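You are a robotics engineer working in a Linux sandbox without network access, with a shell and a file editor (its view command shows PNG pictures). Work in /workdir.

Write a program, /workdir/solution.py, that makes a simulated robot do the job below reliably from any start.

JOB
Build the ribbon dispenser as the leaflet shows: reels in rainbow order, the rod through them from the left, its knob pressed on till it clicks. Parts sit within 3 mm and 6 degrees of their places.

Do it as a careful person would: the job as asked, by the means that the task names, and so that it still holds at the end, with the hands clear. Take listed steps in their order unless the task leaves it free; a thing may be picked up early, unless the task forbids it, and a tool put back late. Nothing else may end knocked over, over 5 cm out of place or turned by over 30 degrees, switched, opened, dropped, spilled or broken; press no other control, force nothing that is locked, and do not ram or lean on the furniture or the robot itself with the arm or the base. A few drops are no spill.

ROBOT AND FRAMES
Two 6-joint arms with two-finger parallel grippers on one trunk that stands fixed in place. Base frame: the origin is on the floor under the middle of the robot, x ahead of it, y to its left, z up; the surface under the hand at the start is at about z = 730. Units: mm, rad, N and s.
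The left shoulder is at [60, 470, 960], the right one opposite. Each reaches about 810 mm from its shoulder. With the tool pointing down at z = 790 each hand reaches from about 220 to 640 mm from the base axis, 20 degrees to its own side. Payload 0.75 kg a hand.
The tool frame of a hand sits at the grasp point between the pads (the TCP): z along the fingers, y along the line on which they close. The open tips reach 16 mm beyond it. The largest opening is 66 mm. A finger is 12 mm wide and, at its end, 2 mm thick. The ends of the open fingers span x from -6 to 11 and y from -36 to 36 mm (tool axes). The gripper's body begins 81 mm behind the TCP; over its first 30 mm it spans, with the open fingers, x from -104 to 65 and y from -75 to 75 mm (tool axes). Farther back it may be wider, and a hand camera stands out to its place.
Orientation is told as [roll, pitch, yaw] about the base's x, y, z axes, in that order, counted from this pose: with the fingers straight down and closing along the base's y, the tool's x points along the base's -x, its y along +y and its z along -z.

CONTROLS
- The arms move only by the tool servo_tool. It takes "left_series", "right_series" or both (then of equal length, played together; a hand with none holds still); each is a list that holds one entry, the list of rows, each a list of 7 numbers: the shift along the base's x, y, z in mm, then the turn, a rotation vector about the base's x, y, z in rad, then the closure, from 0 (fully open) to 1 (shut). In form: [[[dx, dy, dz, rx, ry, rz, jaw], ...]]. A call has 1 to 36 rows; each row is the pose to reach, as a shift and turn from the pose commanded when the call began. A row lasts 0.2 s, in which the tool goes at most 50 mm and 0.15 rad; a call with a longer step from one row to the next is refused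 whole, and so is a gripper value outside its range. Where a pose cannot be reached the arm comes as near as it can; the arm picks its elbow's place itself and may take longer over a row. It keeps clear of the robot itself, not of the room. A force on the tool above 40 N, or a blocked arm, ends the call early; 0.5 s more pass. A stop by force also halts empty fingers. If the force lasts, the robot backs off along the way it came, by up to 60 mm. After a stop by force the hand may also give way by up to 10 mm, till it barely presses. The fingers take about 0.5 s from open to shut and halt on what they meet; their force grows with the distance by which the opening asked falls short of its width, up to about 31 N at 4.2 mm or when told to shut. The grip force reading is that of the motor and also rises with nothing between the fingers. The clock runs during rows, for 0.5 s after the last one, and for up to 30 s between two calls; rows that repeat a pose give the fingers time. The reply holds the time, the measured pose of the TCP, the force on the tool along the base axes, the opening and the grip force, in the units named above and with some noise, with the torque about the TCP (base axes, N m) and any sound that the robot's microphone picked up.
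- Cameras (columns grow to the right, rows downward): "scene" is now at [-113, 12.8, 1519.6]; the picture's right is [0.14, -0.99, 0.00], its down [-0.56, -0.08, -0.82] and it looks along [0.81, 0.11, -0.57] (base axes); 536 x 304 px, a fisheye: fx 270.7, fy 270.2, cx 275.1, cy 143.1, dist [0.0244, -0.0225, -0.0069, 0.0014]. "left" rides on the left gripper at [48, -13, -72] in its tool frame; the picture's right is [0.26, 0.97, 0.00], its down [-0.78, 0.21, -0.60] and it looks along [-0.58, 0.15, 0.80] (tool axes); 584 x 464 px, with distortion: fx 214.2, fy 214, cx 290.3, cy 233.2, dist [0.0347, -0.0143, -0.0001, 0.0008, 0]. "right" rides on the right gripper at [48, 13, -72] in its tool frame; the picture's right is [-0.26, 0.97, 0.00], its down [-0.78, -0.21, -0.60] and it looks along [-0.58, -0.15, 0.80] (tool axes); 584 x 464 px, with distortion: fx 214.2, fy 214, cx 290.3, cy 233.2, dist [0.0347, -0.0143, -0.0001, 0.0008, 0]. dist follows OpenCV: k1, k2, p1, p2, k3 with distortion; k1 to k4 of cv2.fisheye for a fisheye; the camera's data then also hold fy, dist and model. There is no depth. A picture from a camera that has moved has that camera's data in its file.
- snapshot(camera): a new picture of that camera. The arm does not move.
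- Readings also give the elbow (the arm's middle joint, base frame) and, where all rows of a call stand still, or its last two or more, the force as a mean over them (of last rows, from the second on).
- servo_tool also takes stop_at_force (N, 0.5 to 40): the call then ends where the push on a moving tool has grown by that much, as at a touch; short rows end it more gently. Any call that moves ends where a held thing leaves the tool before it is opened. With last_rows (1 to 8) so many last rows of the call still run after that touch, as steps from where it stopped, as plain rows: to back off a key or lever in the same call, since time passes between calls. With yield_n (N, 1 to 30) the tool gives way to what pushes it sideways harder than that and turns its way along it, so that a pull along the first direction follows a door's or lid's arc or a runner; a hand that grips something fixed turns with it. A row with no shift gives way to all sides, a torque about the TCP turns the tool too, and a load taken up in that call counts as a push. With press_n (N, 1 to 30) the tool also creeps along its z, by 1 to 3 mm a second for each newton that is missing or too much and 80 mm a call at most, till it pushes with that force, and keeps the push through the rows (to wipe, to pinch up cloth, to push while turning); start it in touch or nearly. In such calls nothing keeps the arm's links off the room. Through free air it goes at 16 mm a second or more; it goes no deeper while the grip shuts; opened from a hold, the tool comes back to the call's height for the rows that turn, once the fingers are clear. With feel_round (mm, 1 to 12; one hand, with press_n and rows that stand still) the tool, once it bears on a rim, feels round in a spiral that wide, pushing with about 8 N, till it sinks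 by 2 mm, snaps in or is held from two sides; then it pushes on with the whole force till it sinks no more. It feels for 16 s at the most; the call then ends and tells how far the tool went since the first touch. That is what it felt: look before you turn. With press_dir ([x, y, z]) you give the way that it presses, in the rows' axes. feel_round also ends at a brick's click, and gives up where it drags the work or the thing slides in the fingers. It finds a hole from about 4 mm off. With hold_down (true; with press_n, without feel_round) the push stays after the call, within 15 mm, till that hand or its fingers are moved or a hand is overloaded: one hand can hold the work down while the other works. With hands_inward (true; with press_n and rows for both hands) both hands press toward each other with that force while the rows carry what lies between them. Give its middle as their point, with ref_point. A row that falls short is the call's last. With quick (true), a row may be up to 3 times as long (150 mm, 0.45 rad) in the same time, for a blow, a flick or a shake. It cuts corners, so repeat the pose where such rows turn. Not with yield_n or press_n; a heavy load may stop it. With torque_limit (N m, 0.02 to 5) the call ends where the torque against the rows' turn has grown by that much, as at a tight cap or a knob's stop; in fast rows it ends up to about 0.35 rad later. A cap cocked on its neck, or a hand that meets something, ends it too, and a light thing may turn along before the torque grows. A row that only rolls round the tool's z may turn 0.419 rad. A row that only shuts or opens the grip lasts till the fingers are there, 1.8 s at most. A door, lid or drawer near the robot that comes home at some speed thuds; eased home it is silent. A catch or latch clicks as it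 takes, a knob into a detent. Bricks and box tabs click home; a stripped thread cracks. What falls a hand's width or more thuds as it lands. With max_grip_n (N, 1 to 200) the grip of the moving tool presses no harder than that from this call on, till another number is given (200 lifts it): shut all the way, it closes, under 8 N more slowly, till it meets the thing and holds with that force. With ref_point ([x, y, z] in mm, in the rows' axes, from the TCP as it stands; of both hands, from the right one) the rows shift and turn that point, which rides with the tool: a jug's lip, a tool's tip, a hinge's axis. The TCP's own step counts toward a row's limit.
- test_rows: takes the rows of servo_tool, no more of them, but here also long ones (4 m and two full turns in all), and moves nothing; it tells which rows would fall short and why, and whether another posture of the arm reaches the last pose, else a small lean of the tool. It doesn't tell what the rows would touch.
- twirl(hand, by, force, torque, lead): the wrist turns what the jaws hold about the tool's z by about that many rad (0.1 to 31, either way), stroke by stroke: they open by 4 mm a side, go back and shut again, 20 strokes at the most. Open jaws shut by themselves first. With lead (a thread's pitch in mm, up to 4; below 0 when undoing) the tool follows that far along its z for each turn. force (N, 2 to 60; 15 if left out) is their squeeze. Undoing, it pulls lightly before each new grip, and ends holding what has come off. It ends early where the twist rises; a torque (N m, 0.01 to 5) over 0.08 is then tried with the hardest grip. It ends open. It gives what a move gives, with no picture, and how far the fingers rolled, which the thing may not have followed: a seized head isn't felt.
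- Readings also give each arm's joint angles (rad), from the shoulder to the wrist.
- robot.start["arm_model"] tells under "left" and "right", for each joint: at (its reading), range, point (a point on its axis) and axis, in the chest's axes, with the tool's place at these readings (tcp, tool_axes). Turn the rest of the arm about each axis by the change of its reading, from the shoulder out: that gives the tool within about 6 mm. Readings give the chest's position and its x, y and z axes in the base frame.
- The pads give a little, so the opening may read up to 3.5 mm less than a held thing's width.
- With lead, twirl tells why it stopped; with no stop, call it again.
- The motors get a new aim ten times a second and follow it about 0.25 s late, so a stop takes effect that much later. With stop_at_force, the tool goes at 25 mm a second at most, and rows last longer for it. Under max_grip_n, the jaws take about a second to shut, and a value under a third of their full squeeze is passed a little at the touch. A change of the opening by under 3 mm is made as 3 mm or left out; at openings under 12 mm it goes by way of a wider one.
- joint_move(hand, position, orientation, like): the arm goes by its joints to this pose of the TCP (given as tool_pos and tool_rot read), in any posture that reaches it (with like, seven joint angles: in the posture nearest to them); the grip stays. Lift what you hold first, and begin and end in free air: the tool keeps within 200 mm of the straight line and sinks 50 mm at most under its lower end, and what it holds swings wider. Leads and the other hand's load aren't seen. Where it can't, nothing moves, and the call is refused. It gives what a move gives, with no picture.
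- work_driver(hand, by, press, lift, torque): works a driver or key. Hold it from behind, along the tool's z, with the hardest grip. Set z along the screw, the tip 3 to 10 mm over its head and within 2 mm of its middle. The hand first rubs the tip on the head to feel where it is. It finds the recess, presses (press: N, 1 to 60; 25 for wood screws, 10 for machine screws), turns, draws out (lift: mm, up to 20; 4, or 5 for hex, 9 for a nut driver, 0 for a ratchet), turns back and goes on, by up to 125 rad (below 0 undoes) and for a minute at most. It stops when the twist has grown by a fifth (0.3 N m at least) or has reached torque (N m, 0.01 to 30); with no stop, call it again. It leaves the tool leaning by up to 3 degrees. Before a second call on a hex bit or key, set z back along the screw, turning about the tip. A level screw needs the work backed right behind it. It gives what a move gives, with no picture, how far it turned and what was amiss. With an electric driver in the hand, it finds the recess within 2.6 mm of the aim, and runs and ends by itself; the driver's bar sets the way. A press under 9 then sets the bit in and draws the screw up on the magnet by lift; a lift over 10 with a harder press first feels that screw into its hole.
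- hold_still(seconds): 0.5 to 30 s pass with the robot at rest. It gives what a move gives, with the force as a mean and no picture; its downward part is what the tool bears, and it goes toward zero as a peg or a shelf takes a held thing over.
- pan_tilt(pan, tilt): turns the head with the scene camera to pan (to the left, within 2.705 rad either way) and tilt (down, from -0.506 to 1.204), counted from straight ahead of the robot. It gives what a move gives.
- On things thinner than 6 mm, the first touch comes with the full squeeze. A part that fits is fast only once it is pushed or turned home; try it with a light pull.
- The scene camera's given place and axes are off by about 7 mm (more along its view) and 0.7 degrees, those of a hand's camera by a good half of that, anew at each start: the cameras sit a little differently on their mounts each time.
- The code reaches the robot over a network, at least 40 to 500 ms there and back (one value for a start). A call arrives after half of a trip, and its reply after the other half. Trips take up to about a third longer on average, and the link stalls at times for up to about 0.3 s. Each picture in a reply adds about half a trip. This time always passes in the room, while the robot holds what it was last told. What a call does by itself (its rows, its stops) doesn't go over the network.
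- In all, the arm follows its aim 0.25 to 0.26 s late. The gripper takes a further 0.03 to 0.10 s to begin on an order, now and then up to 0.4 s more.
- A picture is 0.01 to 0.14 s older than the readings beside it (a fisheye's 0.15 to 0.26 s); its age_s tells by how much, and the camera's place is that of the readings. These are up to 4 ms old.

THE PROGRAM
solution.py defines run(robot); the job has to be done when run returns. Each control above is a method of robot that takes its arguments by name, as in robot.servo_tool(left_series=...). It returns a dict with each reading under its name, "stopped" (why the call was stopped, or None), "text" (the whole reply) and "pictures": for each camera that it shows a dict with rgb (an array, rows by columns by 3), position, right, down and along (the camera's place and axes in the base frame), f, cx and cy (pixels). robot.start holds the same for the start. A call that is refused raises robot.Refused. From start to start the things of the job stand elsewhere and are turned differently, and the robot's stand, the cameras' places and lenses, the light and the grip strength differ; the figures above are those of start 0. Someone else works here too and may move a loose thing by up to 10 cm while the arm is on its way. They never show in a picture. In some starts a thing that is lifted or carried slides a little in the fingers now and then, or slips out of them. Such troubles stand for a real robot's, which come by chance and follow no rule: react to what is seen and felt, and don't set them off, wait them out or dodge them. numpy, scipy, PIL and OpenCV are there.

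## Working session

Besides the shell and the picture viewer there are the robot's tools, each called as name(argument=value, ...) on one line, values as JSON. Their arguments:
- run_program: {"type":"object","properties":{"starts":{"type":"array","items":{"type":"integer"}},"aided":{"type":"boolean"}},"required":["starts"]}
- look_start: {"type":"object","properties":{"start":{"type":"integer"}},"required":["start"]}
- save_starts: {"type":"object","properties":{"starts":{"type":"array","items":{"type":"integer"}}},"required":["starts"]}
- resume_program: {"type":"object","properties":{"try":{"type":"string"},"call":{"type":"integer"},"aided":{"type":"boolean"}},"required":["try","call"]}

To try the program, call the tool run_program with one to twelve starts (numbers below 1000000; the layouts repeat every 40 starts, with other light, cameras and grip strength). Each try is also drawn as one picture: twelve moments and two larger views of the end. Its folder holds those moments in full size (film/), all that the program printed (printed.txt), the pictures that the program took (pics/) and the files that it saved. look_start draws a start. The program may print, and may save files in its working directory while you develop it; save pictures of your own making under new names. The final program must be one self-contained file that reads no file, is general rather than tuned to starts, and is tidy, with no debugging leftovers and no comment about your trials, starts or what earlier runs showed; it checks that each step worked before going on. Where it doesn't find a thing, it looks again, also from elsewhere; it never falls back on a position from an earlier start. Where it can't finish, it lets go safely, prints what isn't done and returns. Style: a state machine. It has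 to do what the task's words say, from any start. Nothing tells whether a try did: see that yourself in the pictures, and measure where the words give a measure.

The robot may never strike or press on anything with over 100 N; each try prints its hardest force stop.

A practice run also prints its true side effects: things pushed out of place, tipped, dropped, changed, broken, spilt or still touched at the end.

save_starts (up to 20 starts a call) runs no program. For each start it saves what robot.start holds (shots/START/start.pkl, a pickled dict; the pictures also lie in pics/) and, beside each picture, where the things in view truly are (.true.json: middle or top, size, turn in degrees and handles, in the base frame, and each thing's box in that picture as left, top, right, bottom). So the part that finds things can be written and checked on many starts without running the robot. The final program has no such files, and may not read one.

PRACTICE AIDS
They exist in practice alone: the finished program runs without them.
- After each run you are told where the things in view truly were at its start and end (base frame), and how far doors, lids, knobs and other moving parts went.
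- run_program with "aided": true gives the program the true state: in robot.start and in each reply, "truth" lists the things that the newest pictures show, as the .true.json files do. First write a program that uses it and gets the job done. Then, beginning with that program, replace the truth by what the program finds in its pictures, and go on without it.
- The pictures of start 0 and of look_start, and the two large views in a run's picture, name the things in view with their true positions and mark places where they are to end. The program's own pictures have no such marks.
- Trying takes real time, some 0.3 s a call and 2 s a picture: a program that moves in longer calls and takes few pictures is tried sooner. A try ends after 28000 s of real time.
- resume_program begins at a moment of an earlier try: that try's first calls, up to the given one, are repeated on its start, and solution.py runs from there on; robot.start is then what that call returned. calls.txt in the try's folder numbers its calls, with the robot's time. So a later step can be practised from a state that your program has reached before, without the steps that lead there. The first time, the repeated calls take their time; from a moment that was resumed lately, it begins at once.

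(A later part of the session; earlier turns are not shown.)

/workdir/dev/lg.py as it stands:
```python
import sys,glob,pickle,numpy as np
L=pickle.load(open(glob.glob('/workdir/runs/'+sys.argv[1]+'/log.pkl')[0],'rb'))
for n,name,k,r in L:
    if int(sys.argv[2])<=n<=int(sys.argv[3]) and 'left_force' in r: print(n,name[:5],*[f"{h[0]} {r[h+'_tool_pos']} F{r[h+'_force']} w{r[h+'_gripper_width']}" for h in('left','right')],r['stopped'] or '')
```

```bash
cd /workdir; cat src/e_arm.py
```

```text
# ---------------------------------------------------------------- the arms

UPPER_ARM, ELBOW_OFFSET = np.hypot(300, 59.55), np.arctan2(59.55, 300)
FOREARM, HAND_LENGTH, WRIST_REACH = 300.0, 199.8, 597.0
JOINT_RANGE = np.array([[-3.0, -1.7, 0.3, -2.95, 0.15, -2.95], [3.0, 1.2, 3.0, 2.95, 2.1, 2.95]])
FINGERS_DOWN = np.diag([-1.0, 1.0, -1.0])
FULL_OPENING = 66.0
JOINT_STIFFNESS = np.array([80.0, 220, 220, 120, 150, 100])


class Interrupted(Exception):
    """A step went another way than planned."""


def about_y(angle):
    c, s = np.cos(angle), np.sin(angle)
    return np.array([[c, 0, s], [0, 1, 0], [-s, 0, c]])


def about_z(angle):
    c, s = np.cos(angle), np.sin(angle)
    return np.array([[c, -s, 0], [s, c, 0], [0, 0, 1]])


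def eased(count):
    """Shares of a way that starts and ends slowly."""
    return (1 - np.cos(np.pi * np.arange(1, count + 1) / count)) / 2


def kalman(state, covariance, rows, gaps, noise):
    gain = covariance @ rows.T @ np.linalg.inv(rows @ covariance @ rows.T + noise)
    return state + gain @ gaps, covariance - gain @ rows @ covariance


class Linkage:
    """The nominal kinematics of one arm, from its shoulder, with the elbow up."""

    def __init__(self, sense):
        self.sense = sense

    def forward(self, q):
        """The tool's pose, and the torque of gravity on each joint in N m."""
        swivel = about_z(self.sense * q[0])
        elbow = swivel @ about_y(q[1] + ELBOW_OFFSET) @ Z * UPPER_ARM
        forearm = swivel @ about_y(q[1] + q[2])
        wrist = elbow + forearm[:, 2] * FOREARM
        rolled = forearm @ about_z(self.sense * q[3])
        axes = rolled @ about_y(q[4]) @ about_z(self.sense * q[5])
        hand, lever = 85 * axes[:, 2], skew(-Z).T * 9.81e-3
        loads = (0, swivel[:, 1] @ lever @ (1.1 * elbow + 1.9 * wrist + hand),
                 swivel[:, 1] @ lever @ (1.9 * (wrist - elbow) + hand),
                 self.sense * forearm[:, 2] @ lever @ hand, rolled[:, 1] @ lever @ hand, 0)
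        return pose(wrist + axes[:, 2] * HAND_LENGTH, axes), np.array(loads)

    def backward(self, tool, reach=WRIST_REACH):
        """Joint angles for a tool pose, and by how much it lies beyond the reach."""
        wrist = tool[:3, 3] - tool[:3, 2] * HAND_LENGTH
        length = np.linalg.norm(wrist)
        span = np.clip(length, 120, reach)
        inner = np.arccos((UPPER_ARM ** 2 + span ** 2 - FOREARM ** 2) / (2 * UPPER_ARM * span))
        bend = np.arccos((span ** 2 - UPPER_ARM ** 2 - FOREARM ** 2) / (2 * UPPER_ARM * FOREARM))
        heading, lean = np.arctan2(wrist[1], wrist[0]), np.arccos(wrist[2] / length) - inner
        m = (about_z(heading) @ about_y(lean + bend)).T @ tool[:3, :3]
        q = np.array([self.sense * heading, lean - ELBOW_OFFSET, bend + ELBOW_OFFSET,
                      self.sense * np.arctan2(m[1, 2], m[0, 2]), np.arccos(np.clip(m[2, 2], -1, 1)),
                      self.sense * np.arctan2(m[2, 1], -m[2, 0])])
        return q, abs(length - span)


class Friction:
    """Learns how far each joint rests from its command, by its load and the way it last moved."""

    def __init__(self):
        self.weights = 1e-3 * np.array([[0, 0, 2.5, 0], [0, -1.5, 3, 1.1], [0, -1.3, 2, 0.8]] + [[0, 0, 3.5, 0]] * 3)
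        sigmas = [[1.5, 0, 1.5, 0], [4, 1.0, 3, 0.4], [4, 1.2, 2, 0.4]] + [[2, 6, 1.5, 1]] * 3
        self.doubts = [np.diag(1e-6 * np.square(sigma)) for sigma in sigmas]
        self.scatter = 1e-6 * np.square([2.0, 3.0, 4.5, 2.0, 4.0, 2.0])

    @staticmethod
    def features(loads, ways):
        return np.c_[np.ones(6), loads, ways, ways * np.abs(loads)]

    def lead(self, loads, ways):
        return (self.weights * self.features(loads, ways)).sum(1)

    def learn(self, loads, ways, leads):
        for j in np.flatnonzero(ways):
            row = self.features(loads, ways)[j]
            gap = np.clip(leads[j] - row @ self.weights[j], -0.015, 0.015)
            drifted = self.doubts[j] + np.diag([2e-7, 0, 5e-8, 0])
            self.weights[j], self.doubts[j] = kalman(self.weights[j], drifted, row[None], np.array([gap]), self.scatter[j])


class Arm:
    """One arm with its hand and camera.

    Its errors (shoulder pose, joint offsets, sag, camera mount) are estimated from located pictures,
    so that tool poses can be read and asked for in the board frame."""

    def __init__(self, robot, name):
        self.robot, self.name = robot, name
        self.side = 1 if name == "left" else -1
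        self.linkage, self.friction = Linkage(-self.side), Friction()
        start = robot.start
        chest = pose(start["chest position"], nearest_rotation(np.transpose(start["chest axes"])))
        self.shoulder = chest @ pose(start["arm_model"][name]["point"][1])
        self.mount = inverse(self.read_pose(start)) @ View(start["pictures"][name]).given
        self.opening = FULL_OPENING
        self.held, self.force, self.heard = None, np.zeros(3), ""
        self.read(start)
        self.command, self.in_step = self.angles, False
        self.place_board(pose())

    def place_board(self, board):
        """Starts the estimate afresh from a rough pose of the board in the robot's frame."""
        self.root = inverse(board) @ self.shoulder
        self.errors = np.zeros(24)
        self.doubt = np.diag(np.square(np.r_[20, 20, 12, 0.006, 0.006, 0.03, [0.012] * 3, [0.05] * 3,
                                             0, 0.001, 0.0015, 0.008, 0.008, 0, [2.6] * 3, [0.005] * 3]))

    def read_pose(self, reply):
        axes = Rotation.from_euler("xyz", reply[self.name + "_tool_rot"]).as_matrix() @ FINGERS_DOWN
        return pose(reply[self.name + "_tool_pos"], axes)

    def read(self, reply):
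        self.angles = np.delete(reply[self.name + "_joint angles"], 2)
        self.width = reply[self.name + "_gripper_width"]
        self.heard += str(reply.get("heard", ""))

    def tool(self, q=None, errors=None):
        """The true tool pose at the given joint readings."""
        q, errors = self.angles if q is None else q, self.errors if errors is None else errors
        true = q + errors[6:12] + errors[12:18] * self.linkage.forward(q)[1]
        return nudged(self.root, errors[:6]) @ self.linkage.forward(true)[0]

    def lens(self, errors=None):
        """The camera's pose on the tool."""
        return nudged(self.mount, (self.errors if errors is None else errors)[18:])

    def joints(self, tool, nearly=False):
        """Joint readings for a true tool pose: None where it is out of reach, unless nearly will do."""
        true, beyond = self.linkage.backward(inverse(nudged(self.root, self.errors[:6])) @ tool)
        if beyond > 0 and not nearly:
            return None
        q = true - self.errors[6:12] - self.errors[12:18] * self.linkage.forward(true)[1]
        within = np.clip(q, *JOINT_RANGE)
        return within if nearly or (within == q).all() else None

    def expected_camera(self, q, errors):
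        """The camera's pose, how it changes with the errors, and the noise that the readings give it."""
        camera = self.tool(q, errors) @ self.lens(errors)
        rows = np.array([difference(self.tool(q, errors + step) @ self.lens(errors + step), camera) / 1e-4
                         for step in 1e-4 * np.eye(len(errors))]).T
        return camera, rows, rows[:, 6:12] @ rows[:, 6:12].T * 0.0007 ** 2 + spread(0.15, 0.04)

    def snapshot(self):
        """A new picture, with the camera pose expected for it and the covariance of that."""
        reply = self.robot.snapshot(camera=self.name)
        self.heard += str(reply.get("heard", ""))
        view = View(reply["pictures"][self.name])
        read = inverse(self.shoulder) @ view.given @ inverse(self.mount)
        view.angles = self.linkage.backward(read, UPPER_ARM + FOREARM - 0.1)[0]
        if np.abs(view.angles - self.angles).max() > 0.03:
            view.angles = self.angles
        self.doubt[6:12, 6:12] += np.eye(6) * 0.0003 ** 2
        camera, rows, noise = self.expected_camera(view.angles, self.errors)
        return view, camera, rows @ self.doubt @ rows.T + noise

    def calibrate(self, view):
        """Improves the estimate of the arm's errors with a located view."""
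        errors = self.errors
        for _ in range(3):
            camera, rows, noise = self.expected_camera(view.angles, errors)
            gaps = difference(view.pose, camera) + rows @ (errors - self.errors)
            errors, doubt = kalman(self.errors, self.doubt, rows, gaps, noise + 6 * view.covariance)
        self.errors, self.doubt = errors, doubt

    def line(self, goals, pace, start=None):
        """Joint path along straight lines through tool poses, at the given mm a row."""
        path, frame = [], self.tool() if start is None else start
        for goal in goals:
            change = difference(goal, frame)
            length = max(np.linalg.norm(change[:3]), 300 * np.linalg.norm(change[3:]))
            shares = eased(int(np.ceil(1.4 * length / pace + 1e-6)))
            path += [self.joints(nudged(frame, share * change), nearly=True) for share in shares]
            frame = goal
        return path

    def swing(self, first, last):
        """Joint path straight through joint space."""
        length = np.abs((last - first) * [14, 14, 10, 7, 7, 7]).sum()
        return [first + share * (last - first) for share in eased(int(length) + 2)]

    def commands(self, path):
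        """Joint commands that make the readings follow a path in spite of friction and gravity."""
        anchor, ways, result = self.angles, np.zeros(6), []
        for q in path:
            moves = np.abs(q - anchor) > 0.0015
            ways = np.where(moves, np.sign(q - anchor), ways)
            anchor = np.where(moves | (ways * (q - anchor) > 0), q, anchor)
            result.append(anchor + self.friction.lead(self.linkage.forward(anchor)[1], ways))
        self.ways, self.force = ways, np.zeros(3)
        return result

    def commanded_pose(self, command):
        return self.shoulder @ self.linkage.forward(command)[0]

    def rows(self, commands):
        origin = self.commanded_pose(self.command)
        closure = 1 - self.opening / FULL_OPENING
        return [[*difference(self.commanded_pose(q), origin).tolist(), float(closure)] for q in commands]

    def lose_step(self):
        """The controller changed the command itself; it is guessed until the next absolute move."""
        self.command = self.angles + self.friction.lead(self.linkage.forward(self.angles)[1], np.zeros(6))
        self.in_step = False

    def get_in_step(self):
        """In free air: an absolute move on the spot, after which the command is known again."""
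        if not self.in_step:
            self.lose_step()
            goal = self.commanded_pose(self.command)
            angles = Rotation.from_matrix(goal[:3, :3] @ FINGERS_DOWN).as_euler("xyz")
            self.read(self.robot.joint_move(hand=self.name, position=goal[:3, 3].tolist(), orientation=angles.tolist(),
                                            like=np.insert(self.angles, 2, 0).tolist()))
            self.in_step = True

    def follow(self, path, free=True):
        """Moves along a joint path. In free air the outcome also teaches the friction model."""
        before = path[max(len(path) - 5, 0)] if len(path) > 5 else self.angles
        drive({self: self.commands(path)})
        if free and self.in_step:
            moved = self.ways * (self.angles - before) > 0.003
            self.friction.learn(self.linkage.forward(self.angles)[1], self.ways * moved, self.command - self.angles)

    def move(self, *goals, pace=12.0, free=True):
        self.follow(self.line(goals, pace), free)

    def torques(self, point, force):
        """The joint torques in N m that make the hand push with a force at a point."""
        local = carry(inverse(self.tool()), point)
        speeds = [(carry(self.tool(self.angles + step), local) - point) / 1e-4 for step in 1e-4 * np.eye(6)]
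        return 1e-3 * np.array(speeds) @ force

    def pressing(self, point, stages):
        """Joint commands for work in touch at a point. Each stage is a tool pose, a force and a number of rows."""
        frame, last, force, result = self.tool(), self.angles, self.force, []
        for goal, push, count in stages:
            torques = np.linspace(self.torques(point, force), self.torques(point, push), count + 1)[1:]
            for share, torque in zip(np.arange(1, count + 1) / count, torques):
                q = self.joints(between(frame, goal, share), nearly=True)
                ways = np.clip((q - last) / 0.0006 + np.clip(torque / 0.3, -1, 1), -1, 1)
                result.append(q + self.friction.lead(self.linkage.forward(q)[1], ways) + torque / JOINT_STIFFNESS)
                last = q
            frame, force = goal, push
        self.force = force
        return result

    def press(self, point, *stages):
        drive({self: self.pressing(point, stages)})

    def grips(self, grasp=None):
        """Whether the opening is that of a part in the fingers."""
        return -5 < self.width - (grasp or self.held.grasp).width < 3.5

    def load(self):
        """The held part's pose by the readings."""
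        return self.tool() @ self.held.grip

    def holding(self, frame):
        """The tool pose that puts the held part at a pose."""
        return frame @ inverse(self.held.grip)

    def set_opening(self, opening):
        self.opening = opening
        drive({self: [self.command]})


class Aim:
    """Leads a held part along a way into a narrow place, trimming out the sideways error that persists."""

    def __init__(self, arm, way, *tips):
        self.arm, self.way, self.tips = arm, way, tips
        self.trim = np.zeros(6)

    def go(self, *frames):
        """Moves the part through poses; gives how far it falls short of the last, and how far a tip is beside it."""
        arm, across = self.arm, np.eye(3) - np.outer(self.way, self.way)
        arm.move(*(arm.holding(nudged(frame, self.trim)) for frame in frames), pace=5, free=False)
        error = difference(frames[-1], arm.load())
        short = error[:3] @ self.way
        if short < 3:
            limit = np.repeat([2.5, 0.02], 3)
            self.trim = np.clip(self.trim + 0.6 * both(across) @ error, -limit, limit)
        return short, np.linalg.norm((carry(frames[-1], self.tips) - carry(arm.load(), self.tips)) @ across, axis=1).max()


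def drive(commands):
    """Plays each arm's joint commands together, in rows and calls of the size that the controller takes."""
    arms = list(commands)
    steps = [np.array([arm.command for arm in arms])]
    for goal in map(np.array, zip(*commands.values())):
        last = steps[-1]
        changes = [difference(arm.commanded_pose(b), arm.commanded_pose(a)) for arm, a, b in zip(arms, last, goal)]
        size = max(max(np.linalg.norm(c[:3]) / 42, np.linalg.norm(c[3:]) / 0.125) for c in changes)
        steps += list(np.linspace(last, goal, int(size) + 2)[1:])
    steps.append(steps[-1])
    for first in range(1, len(steps), 36):
        part = np.array(steps[first:first + 36])
        series = {arm.name + "_series": [arm.rows(part[:, i])] for i, arm in enumerate(arms)}
        reply = arms[0].robot.servo_tool(**series)
        halted = reply["stopped"] or "out of reach" in reply["text"]
        for i, arm in enumerate(arms):
            arm.read(reply)
            arm.command = part[-1, i]
            if halted:
                arm.lose_step()
        if halted:
            raise Interrupted(reply["stopped"] or "a pose was out of reach")
        for arm in arms:
            if arm.held is not None and not arm.grips():
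                raise Interrupted(f"the {arm.held.name} has slipped out")
```

```bash
cd /workdir; cat src/g_bench.py src/f_parts.py
```

```text
# ---------------------------------------------------------------- the workbench as it is believed to be

class Bench:
    """The kit and the arms: keeps the belief of where things are, and moves the hands among them."""

    def __init__(self, robot):
        self.robot = robot
        self.left, self.right = self.arms = [Arm(robot, "left"), Arm(robot, "right")]
        self.base, self.base_doubt = pose(), spread((0.5, 0.5, 0.1), (0.05, 0.05, 0.3))
        self.cheeks = [Part("cheek", CHEEK_KIND, CHEEK, "maple", pose((x, y, 0))) for x, y in CHEEK_STANDS]
        stands = [pose((x, y, 27.3)) for x, y in REEL_STANDS]
        self.reels = [Part("reel", REEL_KIND, REELS[colour], colour, stand, stands) for colour, stand in zip(RAINBOW, stands)]
        self.rod = Part("rod", ROD_KIND, ROD, "maple", pose(ROD_STAND), [pose(ROD_STAND)])
        self.knob = Part("knob", KNOB_KIND, KNOB, "white", pose(KNOB_STAND), [pose(KNOB_STAND)])
        self.rail = Part("tie rail", RAIL_KIND, RAIL, "walnut", None)
        self.parts = self.cheeks + self.reels + [self.rod, self.knob, self.rail]
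        self.working = set(self.arms)

    def resting(self, *without):
        """Everything that is not in a hand, the board and the base first."""
        loose = [(p.shape, p.pose) for p in self.parts if p.pose is not None and p.grip is None and p not in without]
        return [(BOARD, pose()), (BASE, self.base)] + loose

    def on_axis(self, part, frame):
        """Whether a pose has the rod at or in the left bore, or the knob at or on the rod's tip."""
        end = carry(self.base, (0, ROD_END if part is self.rod else -ROD_END, ROD_HEIGHT))
        x, y, z = carry(inverse(frame), end)
        return part in (self.rod, self.knob) and np.hypot(x, z) < 8 and -SHAFT_LENGTH - 12 < y < 20

    def obstacles(self, *without):
        return self.resting(*without) + [(SURROUNDINGS, pose())]

    # ------------------------------------------------------------ looking

    def in_view(self, view, *without):
        """What a hand's camera has before it."""
        holders = [arm for arm in self.arms if arm.held not in (None, *without)]
        loads = [(arm.held.shape, view.tool @ arm.held.grip if arm is view.arm else arm.load()) for arm in holders]
        return self.resting(*without) + view.fingers + loads

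    def look(self, arm, free=True):
        """A picture from a hand, located by what it shows or else by the readings.

        One that is located calibrates the arm, if it is taken out of touch with things or shows that the board slid."""
        view, camera, doubt = arm.snapshot()
        doubt = doubt if free else doubt + spread(0.7, 0.3)
        others = [body for other in self.working - {arm} for body in finger_bodies(other.tool(), other.width)]

        def hold_at(frame):
            view.arm, view.pose, view.tool = arm, frame, frame @ inverse(arm.lens())
            view.fingers = finger_bodies(view.tool, arm.width) + others

        hold_at(camera)
        view.located = locate(view, self.in_view(view), camera, doubt)
        if view.located:
            change = difference(view.pose, camera)
            slid = change @ np.linalg.solve(doubt + 6 * view.covariance + spread(0.7, 0.3), change) > 20
            for each in self.arms if slid else []:
                each.doubt[:6, :6] += BOARD_SLIDE
            if free or slid:
                arm.calibrate(view)
        hold_at(view.pose if view.located else camera)
        balance(view, self.in_view(view))
        return view

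    def sight(self, view, part, carrier=np.eye(4)):
        return view, self.in_view(view, part), carrier

    def refine_base(self, views):
        sights = [(view, [body for body in self.in_view(view) if body[0] is not BASE], pose()) for view in views]
        doubt = self.base_doubt + spread((0.15, 0.15, 0.02), (0.01, 0.01, 0.08))
        frame, doubt, _, share = fit_body(BASE, sights, self.base, doubt, (3, 2))
        if share > GOOD_SHARE:
            self.base, self.base_doubt = frame, 4 * doubt

    def coloured(self, part, frame, view):
        """The share of a part's visible faces that have its colours, were it at the given pose."""
        seen, colours = face_colours(view, part.shape, frame, self.sight(view, part)[1])
        return resembles(view, seen, colours).sum() / (len(seen) + 5)

    def refit(self, part, views, shift=(2, 2, 0.5), angle=(1.5, 1.5, 3)):
        """Fits a resting part near its believed pose; tells whether it is there."""
        doubt = part.doubt(part.pose, shift, angle)
        sights = [self.sight(view, part) for view in views]
        frame, _, _, share = fit_body(part.shape, sights, part.pose, doubt, (9, 5, 3, 2))
        there = share > GOOD_SHARE and max(self.coloured(part, frame, view) for view in views) > GOOD_COLOUR / 2
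        if there:
            part.pose = frame
        return there

    def spot(self, part, view, likely=()):
        """Searches for a part near likely poses and all over a view; tells whether it was found."""
        sight, best = self.sight(view, part), 0
        lying = sightings(view, sight[1], part.shape, part.colour, part.kind.rests)[:6]
        guesses = [(frame, (5, 5, 1), (2, 2, 8)) for filled, frame in lying if filled > 0.4]
        for frame, shift, angle in guesses + [(frame, 4, 5) for frame in likely]:
            frame, _, score, share = fit_body(part.shape, [sight], frame, part.doubt(frame, shift, angle), (12, 8, 5, 3, 2))
            if score > best and share > GOOD_SHARE and self.coloured(part, frame, view) > GOOD_COLOUR:
                part.pose, best = frame, score
        return best > 0

    def sort_reels(self, views):
        """Names the reels by the colours seen on them and puts them in rainbow order."""
        hues = []
        for reel in self.reels:
            seen = np.vstack([tint(face_colours(view, reel.shape, reel.pose, self.sight(view, reel)[1])[0]) - view.neutral
                              for view in views])
            hues.append(unit(seen[np.linalg.norm(seen, axis=1) > 0.25].sum(0)))
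        wanted = unit(tint(np.array([COLOURS[colour] for colour in RAINBOW], float)))
        self.reels = [self.reels[i] for i in linear_sum_assignment(-wanted @ np.transpose(hues))[1]]
        for reel, colour in zip(self.reels, RAINBOW):
            reel.name, reel.colour, reel.shape = colour + " reel", colour, REELS[colour]

    def note_grip(self, part, grasp, view):
        """Measures how a part sits in the fingers that have just shut on it."""
        doubt = part.doubt(part.pose, (1.5, 1.5, 0.5), (2, 2, 2))
        frame, doubt, _, _ = fit_body(part.shape, [self.sight(view, part)], part.pose, doubt, (6, 3, 2))
        axes = both(view.tool[:3, :3])
        part.grasp, part.grip, view.arm.held = grasp, inverse(view.tool) @ frame, part
        part.grip_doubt = 2 * axes.T @ doubt @ axes + part.doubt(part.grip, 0.3, 0.4)

    def watch_grip(self, view):
        """Updates how the held part sits in the fingers, allowing that it has slid; gives its pose."""
        part = view.arm.held
        sights = [self.sight(view, part, view.tool)]
        steady = part.grip_doubt + part.doubt(part.grip, 0.15, 0.2)
        slid = part.grip_doubt + part.doubt(part.grip, (4, 0.5, 4), (1.5, 7, 1.5))
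        first = fit_body(part.shape, sights, part.grip, steady, (3, 2))
        second = fit_body(part.shape, sights, part.grip, slid, (18, 12, 7, 4, 2))
        grip, doubt, _, share = second if second[2] > 1.12 * first[2] else first
        if share < GOOD_SHARE / 2:
            raise Interrupted(f"the {part.name} is not seen as it was held")
        part.grip, part.grip_doubt = grip, 2 * doubt
        return view.tool @ grip

    # ------------------------------------------------------------ moving

    def room(self, arm, q):
        """The free space round a hand and its load at a posture, up to 20 mm."""
        points = [finger_skin(max(arm.width, arm.opening) if arm.held is None else arm.width)[::2], BODY_SKIN]
        if arm.held is not None:
            points.append(carry(arm.held.grip, arm.held.skin))
        return clearance(carry(arm.tool(q), np.vstack(points)), self.obstacles(), 20.0)

    def travel(self, arm, goal, alone=True):
        """Takes a hand from free air to a pose in free air, over whatever lies between."""
        for other in self.working - {arm}:
            if alone and other.held is None:
                self.park(other)
        self.working.add(arm)
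        arm.get_in_step()
        here, end = arm.tool(), arm.joints(goal, nearly=True)
        for height in (0, 90, 120, 150, 180, 220):
            tops = [shifted(frame, max(height - frame[2, 3], 0) * Z) for frame in (here, goal)]
            rise = arm.line(tops[:1], 30) if height > here[2, 3] else []
            fall = arm.line([goal], 30, tops[1]) if height > goal[2, 3] else []
            swing = arm.swing(rise[-1] if rise else arm.angles, arm.joints(tops[1], nearly=True))
            needed = min(18, self.room(arm, arm.angles) + 0.1 * height, self.room(arm, end) + 0.1 * height) - 0.5
            if all(self.room(arm, q) > needed for q in swing):
                break
        arm.follow(rise + swing + fall)

    def park(self, arm):
        """Puts an empty hand away at its own side."""
        self.working.discard(arm)
        arm.get_in_step()
        here = arm.tool()
        rise = arm.line([shifted(here, max(170 - here[2, 3], 1) * Z)], 30)
        home = arm.linkage.backward(pose((270, -arm.side * 60, 30), FINGERS_DOWN))[0]
        arm.follow(rise + arm.swing(rise[-1], home))

    def unload(self):
        """Takes the push off what the hands touch, both together."""
        drive({arm: arm.pressing(arm.tool()[:3, 3], [(arm.tool(), np.zeros(3), 4)]) for arm in self.working})

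    def viewpoint(self, arm, target, distance, heading=0.0, tilt=0.5):
        """The tool pose whose camera looks at a point, tilted from the vertical toward a heading."""
        axes = turn(heading * Z) @ turn((0.63 - tilt) * Y) @ FINGERS_DOWN
        sight = axes @ arm.mount[:3, 2]
        return pose(np.asarray(target) - distance * sight - axes @ arm.mount[:3, 3], axes)

    def lookouts(self, near):
        """Arms and tool poses from which to search the table, beginning round a point."""
        spots = [np.array([x, y, 0.0]) for x in (-110, 60) for y in range(-330, 400, 140)]
        spots.sort(key=lambda spot: np.linalg.norm(spot - near))
        close = [(near * [1, 1, 0], heading, 0.45) for heading in (0, 1.2, -1.2)]
        for spot, heading, tilt in close + [(spot, 0, 0.55) for spot in spots] + [(spot, 1.4, 0.3) for spot in spots]:
            options = [(arm, self.viewpoint(arm, spot, 215, -arm.side * heading, tilt + more))
                       for more in (0, 0.25, 0.5) for arm in self.arms]
            costs = [posture_cost(arm, tool) + 0.15 * rank for rank, (arm, tool) in enumerate(options)]
            if min(costs) < np.inf:
                yield options[np.argmin(costs)]

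    def over_the_base(self):
        """An arm and a tool pose from which to see each end of the dispenser, and its middle."""
        for y in (-85, 0, 85):
            options = [(arm, self.viewpoint(arm, (0, y, 55), 170, 0, tilt))
                       for tilt in (0.5, 0.7, 0.9) for arm in self.arms]
            yield min(options, key=lambda option: posture_cost(*option) + 0.5 * (option[0] not in self.working))

    def lowered(self, part, frame):
        """The part as it is turned, brought down onto a free spot of the mat."""
        spot = [place for place in self.free_places(part) + [frame] if not any(place is stand for stand in part.stands)][0]
        frame = pose(spot[:3, 3], frame[:3, :3])
        return shifted(frame, -carry(frame, part.shape.corners)[:, 2].min() * Z)

    def free_places(self, part):
        """Poses in which a part can be set down clear of everything else."""
        others = self.resting(part)[1:]
        places = [pose((x, y, 0)) @ part.kind.rests[0] for y in sorted(range(-180, 200, 45), key=abs) for x in (-105, -150, 100)]
        places = [place for place in places if clearance(carry(place, part.skin), [(FIXTURES, pose())] + others, 20) == 20]
        return [place for place in part.stands if clearance(carry(place, part.skin), others, 5) == 5] + places

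    def reach(self, arm, goal, tolerance=1.0, pace=10.0, tries=3):
        """Moves in a straight line to a tool pose in free air, and corrects what is left."""
        for _ in range(tries):
            arm.move(goal, pace=pace)
            if np.linalg.norm(difference(goal, arm.tool())[:3]) < tolerance:
                break


# ---------------------------------------------------------------- parts and how to hold them

TIP, PAD_MIDDLE = 16.0, 2.6
HALF_TURNS = [pose(rotation=turn(np.pi * axis)) for axis in (X, Y, Z)]
SPINS = [pose(rotation=turn(angle * Y)) for angle in np.radians(np.arange(0, 360, 7.5))]
ON_FACE, ON_SIDE = turn(np.pi / 2 * X), turn(np.pi / 2 * Y)


class Grasp:
    """A tool pose on a part: the fingertips reach a given depth beyond a point, leaning about the closing line."""

    def __init__(self, point, closing, lean, depth, width, cost):
        along = turn(np.radians(lean) * closing) @ -Z
        self.pose = pose(point, np.c_[np.cross(closing, along), closing, along]) @ pose((-PAD_MIDDLE, 0, depth - TIP))
        self.width, self.cost = width, cost
        self.opening = min(width + 16, 62 if width < 52 else FULL_OPENING) if width else 0


class Kind:
    """What is known of a kind of part: its grasps, the turns that leave it alike, and the ways it can lie.

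    The first of these is the one in which it is set down on the mat."""

    def __init__(self, grasps, symmetries, rests):
        self.grasps, self.symmetries, self.rests = grasps, symmetries, rests
        self.round = len(symmetries) >= len(SPINS)


LEANS = range(-60, 61, 10)
FACE_GRASPS = [Grasp((0, 0, 46), Y, lean, 14, 10, 0) for lean in LEANS]
CHEEK_KIND = Kind(
    FACE_GRASPS + [Grasp((0, 0, 48), X, lean, depth, 54, 3 - depth / 10) for lean in LEANS for depth in (0, 3, 10)],
    [pose(), HALF_TURNS[2]],
    [pose(), pose((0, 0, 5), ON_FACE), pose((0, 0, 27), ON_SIDE)])
REEL_KIND = Kind(
    [Grasp((0, 0, 0), X, lean, depth, 50, 1 - depth / 10) for lean in LEANS for depth in (4, 7, 10)],
    SPINS + [spin @ HALF_TURNS[2] for spin in SPINS],
    [pose((0, 0, 9), ON_FACE), pose((0, 0, 25))])
ROD_KIND = Kind(
    [Grasp((0, 9, 0), sign * X, sign * lean, depth, 22, 1 - depth / 8)
     for sign in SIGNS for lean in range(-60, 1, 10) for depth in (3, 5, 8)],
    SPINS, [pose((0, 0, 10.9), turn(0.035 * X))])
KNOB_KIND = Kind(
    [Grasp((0, -9, 0), sign * X, sign * lean, depth, 22, 1 - depth / 8)
     for sign in SIGNS for lean in range(-60, 91, 10) for depth in (3, 5, 8)],
    SPINS, [pose((0, 0, 11)), pose((0, 0, 0), ON_FACE.T), pose((0, 0, 19), ON_FACE)])
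END_GRASPS = [grasp for grasp in KNOB_KIND.grasps if min(grasp.pose[1, 0], grasp.pose[1, 2]) > 0.45]
RAIL_KIND = Kind(
    [Grasp((0, offset, 0), X, lean, depth, 22, abs(offset - 36) / 30 + (lean / 50) ** 2 - depth / 5)
     for offset in (-36, -12, 12, 33, 48) for lean in range(-50, 51, 10) for depth in (-1, 1, 3.4)],
    [pose()] + HALF_TURNS, [pose((0, 0, 5)), pose((0, 0, 11), ON_SIDE)])
BACKING_POSES = [Grasp(5.2 * turn(np.radians(lean) * X) @ Y, -X, -lean, 0, 0, 0) for lean in (-40, -50)]


class Part:
    """A loose part: where it is believed to be, in the board frame, or in the tool's while it is held."""

    def __init__(self, name, kind, shape, colour, frame, stands=()):
        self.name, self.kind, self.shape, self.colour = name, kind, shape, colour
        self.pose, self.stands = frame, stands
        self.grasp = self.grip = self.grip_doubt = None
        self.skin = np.vstack([shape.corners[::3], shape.edges[::6, :3]])

    def doubt(self, frame, shift, angle):
        """Covariance of its pose from deviations along the outer axes; a round part's spin is left alone."""
        covariance = spread(shift, angle)
        if self.kind.round:
            keep = np.eye(6)
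            keep[3:, 3:] -= 0.999 * np.outer(frame[:3, 1], frame[:3, 1])
            covariance = keep @ covariance @ keep.T
        return covariance


def misfit(part, frame, place):
    """How far a part's pose is from a place, in mm and degrees, whichever way round it is."""
    if part.kind.round:
        angle = degrees_between(frame[:3, 1], place[:3, 1])
        angle = min(angle, 180 - angle) if part.kind is REEL_KIND else angle
    else:
        angle = min(np.degrees(np.linalg.norm(difference(frame @ other, place)[3:])) for other in part.kind.symmetries)
    return np.linalg.norm(frame[:3, 3] - place[:3, 3]), angle


def tube(sections, spacing):
    """Points on the skin of a tube through rectangular (z, x0, x1, y0, y1) sections."""
    points = []
    for first, last in zip(sections, sections[1:]):
        for z, x0, x1, y0, y1 in np.linspace(first, last, int(abs(first[0] - last[0]) / spacing) + 2):
            xs, ys = (np.linspace(a, b, int((b - a) / spacing) + 2) for a, b in ((x0, x1), (y0, y1)))
            points += [(x, y, z) for x in xs for y in (y0, y1)] + [(x, y, z) for x in (x0, x1) for y in ys[1:-1]]
    return np.array(points)


FINGER_SKIN = np.vstack([tube([(TIP, -3, 8.4, 0, 2.5), (4, -6.5, 11.3, 0, 6), (-20, -15, 17.3, 2, 13)], 4),
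                         tube([(-26, -18, 19, 3, 15), (-52, -26, 23, 6, 26), (-80, -24, 22, 6, 26)], 10)])
BODY_SKIN = np.vstack([tube([(-81, -12, 12, -12, 12), (-81, -40, 25, -28, 28), (-81, -60, 38, -44, 44),
                             (-81, -82, 52, -60, 60), (-81, -104, 65, -75, 75), (-115, -104, 65, -75, 75)], 17),
                       tube([(-135, -70, 60, -55, 55), (-250, -50, 50, -50, 50)], 25),
                       tube([(-66, 38, 62, -24, 24), (-80, 38, 66, -24, 24)], 12)])
SURROUNDINGS = Shape([block((-900, 900), (-1200, 1200), (-50, -6), "mat", traced=False),
                      block((-300, 300), (-900, MAT[2] - 50), (-6, 40), "mat", traced=False),
                      block((-300, 300), (MAT[3] + 80, 900), (-6, 40), "mat", traced=False),
                      block((MAT[1] + 75, 500), (-900, 900), (-6, 270), "mat", traced=False)])


def finger_skin(opening):
    half = FINGER_SKIN + Y * opening / 2
    return np.vstack([half, half * [1, -1, 1]])


def finger_bodies(tool, opening):
    return [(FINGERS[side], tool @ pose(side * Y * opening / 2)) for side in SIGNS]


def clearance(points, bodies, limit):
    """How far the nearest of the points stays outside the bodies, up to a limit."""
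    for shape, frame in bodies:
        local = carry(inverse(frame), points)
        near = ((shape.lows < local.max(0) + limit) & (shape.highs > local.min(0) - limit)).all(1)
        for i in np.flatnonzero(near):
            close = local[((local > shape.lows[i] - limit) & (local < shape.highs[i] + limit)).all(1)]
            if len(close):
                planes = shape.pieces[i].planes
                limit = min(limit, (close @ planes[:, :3].T + planes[:, 3]).max(1).min())
                if limit < 0:
                    return limit
    return limit


def posture_cost(arm, tool):
    """Low for a posture that is upright and far from the arm's limits."""
    q = arm.joints(tool) if tool[2, 2] < -0.3 else None
    if q is None:
        return np.inf
    return (1.5 * (1 + tool[2, 2]) + 2.5 * max(0, 1.4 - q[2]) ** 2 + 40 * max(0, q[1] - 1.05) ** 2
            + 8 * max(0, 0.55 - q[4]) ** 2 + 0.04 * (q[3] ** 2 + q[5] ** 2))


def crowding_cost(tool, grasp, obstacles):
    """Low where the hand has room at a grasp, open and shut, and on its way out."""
    back = tool @ pose(-18 * Z)
    fingers = np.vstack([carry(tool, finger_skin(grasp.width)), carry(tool, finger_skin(grasp.opening)),
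                         carry(back, finger_skin(grasp.opening))])
    finger_room = clearance(fingers, obstacles, 3.0)
    body_room = clearance(carry(tool, BODY_SKIN), obstacles, 18.0) if finger_room > 0.5 else 0
    return np.inf if body_room < 5 else 1.5 * (1 - finger_room / 3) ** 2 + 2 * (1 - body_room / 18) ** 2


class Station:
    """A place where a part is taken or left, with what stands round it.

    The part may have to come in along a long straight lead, and may be let go a little high."""

    def __init__(self, part, frame, obstacles, preference=None, heights=(0,), lead=(0,)):
        self.frames = [frame @ symmetry for symmetry in part.kind.symmetries]
        self.obstacles, self.preference, self.heights, self.lead = obstacles, preference, heights, lead

    def options(self, arm, grip):
        """The reachable poses of the part for a tool pose on it, cheapest first."""
        found = []
        for frame in self.frames:
            cost = max(posture_cost(arm, shifted(frame @ grip, shift)) for shift in self.lead)
            if cost < np.inf:
                cost += self.preference(frame @ grip) if self.preference else 0
                found += [(cost + 0.15 * height, shifted(frame, height * Z)) for height in self.heights]
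        return sorted(found, key=lambda option: option[0])

    def best(self, options, grip, grasp, bound=np.inf):
        result = (np.inf, None)
        for cost, frame in options:
            if cost >= min(result[0], bound):
                break
            cost += crowding_cost(frame @ grip, grasp, self.obstacles)
            result = min(result, (cost, frame), key=lambda option: option[0])
        return result


class Plan:
    def __init__(self, cost=np.inf, arm=None, grasp=None, start=None, end=None):
        self.cost, self.arm, self.grasp, self.start, self.end = cost, arm, grasp, start, end
        self.grip = grasp and inverse(grasp.pose)

    def upset_by(self, grip):
        """Whether the part sits so differently in the fingers that the hand may have no room at the end."""
        change = difference(inverse(grip), inverse(self.grip))
        return np.linalg.norm(change[:3]) > 3.5 or np.linalg.norm(change[3:]) > 0.1


def plan_carry(source, target, arms, grasps, bound=np.inf):
    """The best arm and grasp to take a part from one station to another."""
    candidates = []
    for arm, grasp in itertools.product(arms, grasps):
        takes = source.options(arm, grasp.pose)
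        leaves = target.options(arm, grasp.pose) if takes else []
        if leaves:
            candidates.append((grasp.cost + takes[0][0] + leaves[0][0], arm, grasp, takes, leaves))
    plan = Plan(bound)
    for least, arm, grasp, takes, leaves in sorted(candidates, key=lambda candidate: candidate[0]):
        if least >= plan.cost:
            break
        take, start = source.best(takes, grasp.pose, grasp, plan.cost - grasp.cost - leaves[0][0])
        if start is None:
            continue
        leave, end = target.best(leaves, grasp.pose, grasp, plan.cost - grasp.cost - take)
        if grasp.cost + take + leave < plan.cost:
            plan = Plan(grasp.cost + take + leave, arm, grasp, start, end)
    return plan
```

```bash
cd /workdir; ls runs/031_start10 runs/031_start10/views | head -60; cat dev/k11.py; cat dev/ov.py | head -60
```

```text
runs/031_start10:
calls.txt
ck
film
film.png
fits.pkl
log.pkl
pics
printed.txt
prog.py.txt
solution.py
stiff.txt
trace.txt
views

runs/031_start10/views:
280.pkl
284.pkl
297.pkl
304.pkl
310.pkl
316.pkl
318.pkl
321.pkl
323.pkl
325.pkl
328.pkl
331.pkl
333.pkl
335.pkl
337.pkl
339.pkl
342.pkl
346.pkl
348.pkl
350.pkl
352.pkl
354.pkl
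357.pkl
359.pkl
361.pkl
363.pkl
366.pkl
370.pkl
372.pkl
374.pkl
376.pkl
378.pkl
381.pkl
385.pkl
387.pkl
389.pkl
391.pkl
393.pkl
396.pkl
400.pkl
402.pkl
404.pkl
406.pkl
409.pkl
def hook(job,state):
    def exp():
        job.squeeze((5,4)); job.plan.end=job.arm.load()
        b=job.bench; job.homes[b.left]=b.left.tool()
        job.release()
        return job.back_knob
    P.Job.exp=lambda s: exp()
    return job.exp
# ov.py run out scale cols half  n[:x,y,z] ...   crops of logged views with the last fit of each drawn
from lib import *
sys.path.insert(0,'/workdir/dev'); import prog
run=sorted(glob.glob(f'/workdir/runs/{sys.argv[1]}*'))[-1]; s=float(sys.argv[3]); cols=int(sys.argv[4]); half=int(sys.argv[5]); ims=[]
F=pickle.load(open(run+'/fits.pkl','rb'))
def B(b): return [(eval(n),f) for n,f in b]
for a in sys.argv[6:]:
    raw=a.endswith('r'); a=a.rstrip('r'); n=int(a.split(':')[0]); v,b,prior,cov=pickle.load(open(f'{run}/views/{n:03d}.pkl','rb')); v.rgb=v.rgb.astype(np.float32)
    fs=[f for f in F if any(x[0]==n for x in f[2])]; sets=[]; c=None
    if fs:
        f=fs[-1]; _,bb,car=[x for x in f[2] if x[0]==n][0]; fr=car@f[6][0]; c=fr[:3,3]; b=[(f[1],fr)]+bb
        sets=[edge_traces(v,[0],B(b),2,2.0),edge_traces(v,[1,2],B(b),2,3.0)]
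    else: sets=[edge_traces(v,[0,1],B(b),2),grid_traces(v,B(b),2)]
    if ':' in a: c=[float(x) for x in a.split(':')[1].split(',')]
    im=overlay(v,[] if raw else sets,around(v,c,half) if half and c is not None else None,s,.75); cv2.putText(im,str(n),(3,14),0,.5,(0,255,255)); ims.append(im)
show(sys.argv[2],tile(ims,cols))
```

```bash
cd /workdir/dev; export OMP_NUM_THREADS=1 OPENBLAS_NUM_THREADS=1; python3 ov.py 031_start10 a 2 3 110 280:0,-95,42r 284:0,-95,42r 297:0,0,42r 304:0,-95,42r 310:0,-95,42r 316:0,-95,42r; python3 lg.py ../runs/031_start10 285 296
```

```text
285 servo l [553.0, 73.6, 790.0] F[-0.5, 0.0, 0.1] w0.0 r [544.2, -167.1, 782.6] F[-4.8, -1.8, 1.7] w0.0 
286 servo l [553.0, 73.1, 790.3] F[3.7, 3.4, -1.4] w0.0 r [544.3, -166.6, 782.5] F[-2.6, -6.7, -0.8] w0.0 
287 servo l [553.4, 73.2, 790.8] F[1.1, 4.1, -2.1] w0.0 r [545.4, -166.7, 783.1] F[0.4, -6.2, -1.0] w0.0 
288 servo l [555.0, 72.8, 792.2] F[3.7, 3.9, -2.7] w0.0 r [547.4, -167.2, 784.2] F[0.1, -6.1, -1.1] w0.0 
289 servo l [554.7, 72.8, 792.1] F[-0.7, 0.2, 0.1] w0.0 r [549.5, -165.5, 786.8] F[3.1, 1.7, 0.8] w0.0 stopped in row 6 (right hand): the arm was blocked (hand on something outside); the commanded pose is now the measured one
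290 servo l [553.3, 69.3, 793.5] F[-1.2, 0.4, 0.5] w0.0 r [550.5, -160.5, 791.4] F[2.6, 0.4, -0.3] w0.0 stopped in row 6 (right hand): the arm was blocked; the commanded pose is now the measured one
291 servo l [554.3, 69.1, 794.6] F[0.9, 1.5, -0.3] w0.0 r [551.6, -160.3, 792.5] F[3.1, -0.9, -0.3] w0.0 stopped in row 6 (left hand): the arm was blocked (hand on something outside); the commanded pose is now the measured one
292 servo l [554.2, 69.3, 794.6] F[-1.0, -0.3, -0.2] w0.0 r [552.8, -159.9, 793.3] F[2.5, -0.2, -0.8] w0.0 stopped in row 6 (left hand): the arm was blocked (hand on something outside); the commanded pose is now the measured one
293 servo l [555.7, 69.5, 795.3] F[0.2, 0.0, 0.4] w0.0 r [552.2, -160.1, 792.7] F[0.6, 0.1, 0.7] w0.0 
294 servo l [555.1, 79.2, 792.3] F[5.4, -3.2, -3.8] w0.0 r [552.2, -160.1, 792.7] F[0.1, 0.3, 0.2] w0.0 
295 servo l [555.1, 79.2, 792.3] F[4.8, -2.9, -3.7] w0.0 r [550.0, -171.7, 788.2] F[4.7, 1.9, -2.0] w0.0 
296 joint l [554.3, 79.4, 792.0] F[-1.3, 0.9, -1.3] w0.0 r [549.9, -171.7, 788.1] F[6.4, 2.4, -2.0] w0.0 
```

View /workdir/dev/v/a.png

```text
The path /workdir/dev/v/a.png does not exist. Please provide a valid path.
```

```bash
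cd /workdir/dev; cat lib.py | head -60; ls v | tail -5; ls -la v/a* 2>/dev/null
```

```text
import glob, pickle, json, time, sys, os
for _f in sorted(glob.glob('/workdir/src/[a-y]_*.py')): exec(compile(open(_f).read(),_f,'exec'))
np.set_printoptions(precision=2,suppress=True,linewidth=170)
def pics(run):
    L=pickle.load(open(glob.glob(f'/workdir/runs/{run}*/log.pkl')[0],'rb')); out=[]; last=None
    for n,k,r in L:
        if 'left_tool_pos' in r: last=r
        for c,p in (r.get('pictures') or {}).items(): out.append((c,p,last,r))
    return out
def show(name,im): cv2.imwrite(f'/workdir/v/{name}.png',np.clip(im,0,255).astype(np.uint8)[:,:,::-1])
def tile(ims,cols):
    H=max(i.shape[0] for i in ims)+3; W=max(i.shape[1] for i in ims)+3
    o=np.zeros(((len(ims)+cols-1)//cols*H,cols*W,3),np.uint8)
    for k,i in enumerate(ims): o[k//cols*H:k//cols*H+i.shape[0],k%cols*W:k%cols*W+i.shape[1]]=i
    return o
def overlay(view,sets,box=None,s=2,g=0.7,flip=True):
    im=(255*(view.rgb/255)**g).astype(np.uint8); H,W=im.shape[:2]
    if flip: im=im[::-1,::-1]
    x0,y0,x1,y1=box or (0,0,W,H)
    im=cv2.copyMakeBorder(np.ascontiguousarray(im),400,400,400,400,0)
    im=cv2.resize(im[400+y0:400+y1,400+x0:400+x1],None,fx=s,fy=s,interpolation=cv2.INTER_CUBIC)
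    for t in sets:
        if not len(t.points): continue
        gap,w=t.match(view,t.points,1.0); px=view.pixels(view.project(t.points)[0])
        if flip: px=[W-1,H-1]-px
        for p,gp,ww in zip((px-[x0,y0]+.5)*s-.5,gap,w):
            c=(0,255,0) if abs(gp)<.5 and ww>.03 else (255,255,0) if abs(gp)<1.2 and ww>.01 else (255,0,0)
            cv2.circle(im,(int(p[0]*8),int(p[1]*8)),8,c,-1,cv2.LINE_AA,3)
    return im
def around(view,point,r):
    p=[583,463]-view.pixels(view.project(np.array([point],float))[0])[0]; x,y=int(p[0]),int(p[1]); return (x-r,y-r,x+r,y+r)
def kit(rail=None):
    b=[(BOARD,pose()),(BASE,pose())]+[(CHEEK,pose((x,y,0))) for x,y in CHEEK_STANDS]+[(ROD,pose(ROD_STAND)),(KNOB,pose(KNOB_STAND))]
    b+=[(REELS[c],pose((x,y,27))) for c,(x,y) in zip(['yellow','blue','orange','green','red','purple'],REEL_STANDS)]
    if rail is not None: b.append((RAIL,pose((rail[0],rail[1],5),turn([0,0,np.radians(rail[2]+90)]))))
    return b
NC={'left':np.array([[0.256,-0.7758,-0.5767,48.15],[0.9667,0.2055,0.1527,-13.05],[0,-0.5965,0.8026,-72.12],[0,0,0,1]]),
'right':np.array([[-0.256,-0.7758,-0.5767,48.86],[0.9667,-0.2055,-0.1527,12.43],[0,-0.5965,0.8026,-72.22],[0,0,0,1]])}
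for _h in NC: _u,_s,_v=np.linalg.svd(NC[_h][:3,:3]); NC[_h][:3,:3]=_u@_v
def fingers(tool,w): return [(FINGERS[s],tool@pose((0,s*w/2,0))) for s in SIGNS]
def truth(s):
    T={}
    for f in glob.glob(f'/workdir/shots/{s}/pics/*.true.json'):
        for t in json.load(open(f))['things']: T[(t['name'],tuple(t['centre']))]=t
    return list(T.values())
def origin(s): return np.array([t['centre'] for t in truth(s) if t['name']=='ribbon project board'][0])+[30,-20,-5]
class Fake:
    def __init__(s,n): s.start=pickle.load(open(f'/workdir/shots/{n}/start.pkl','rb'))
    def snapshot(s,camera): return s.startls: cannot access 'v': No such file or directory
```

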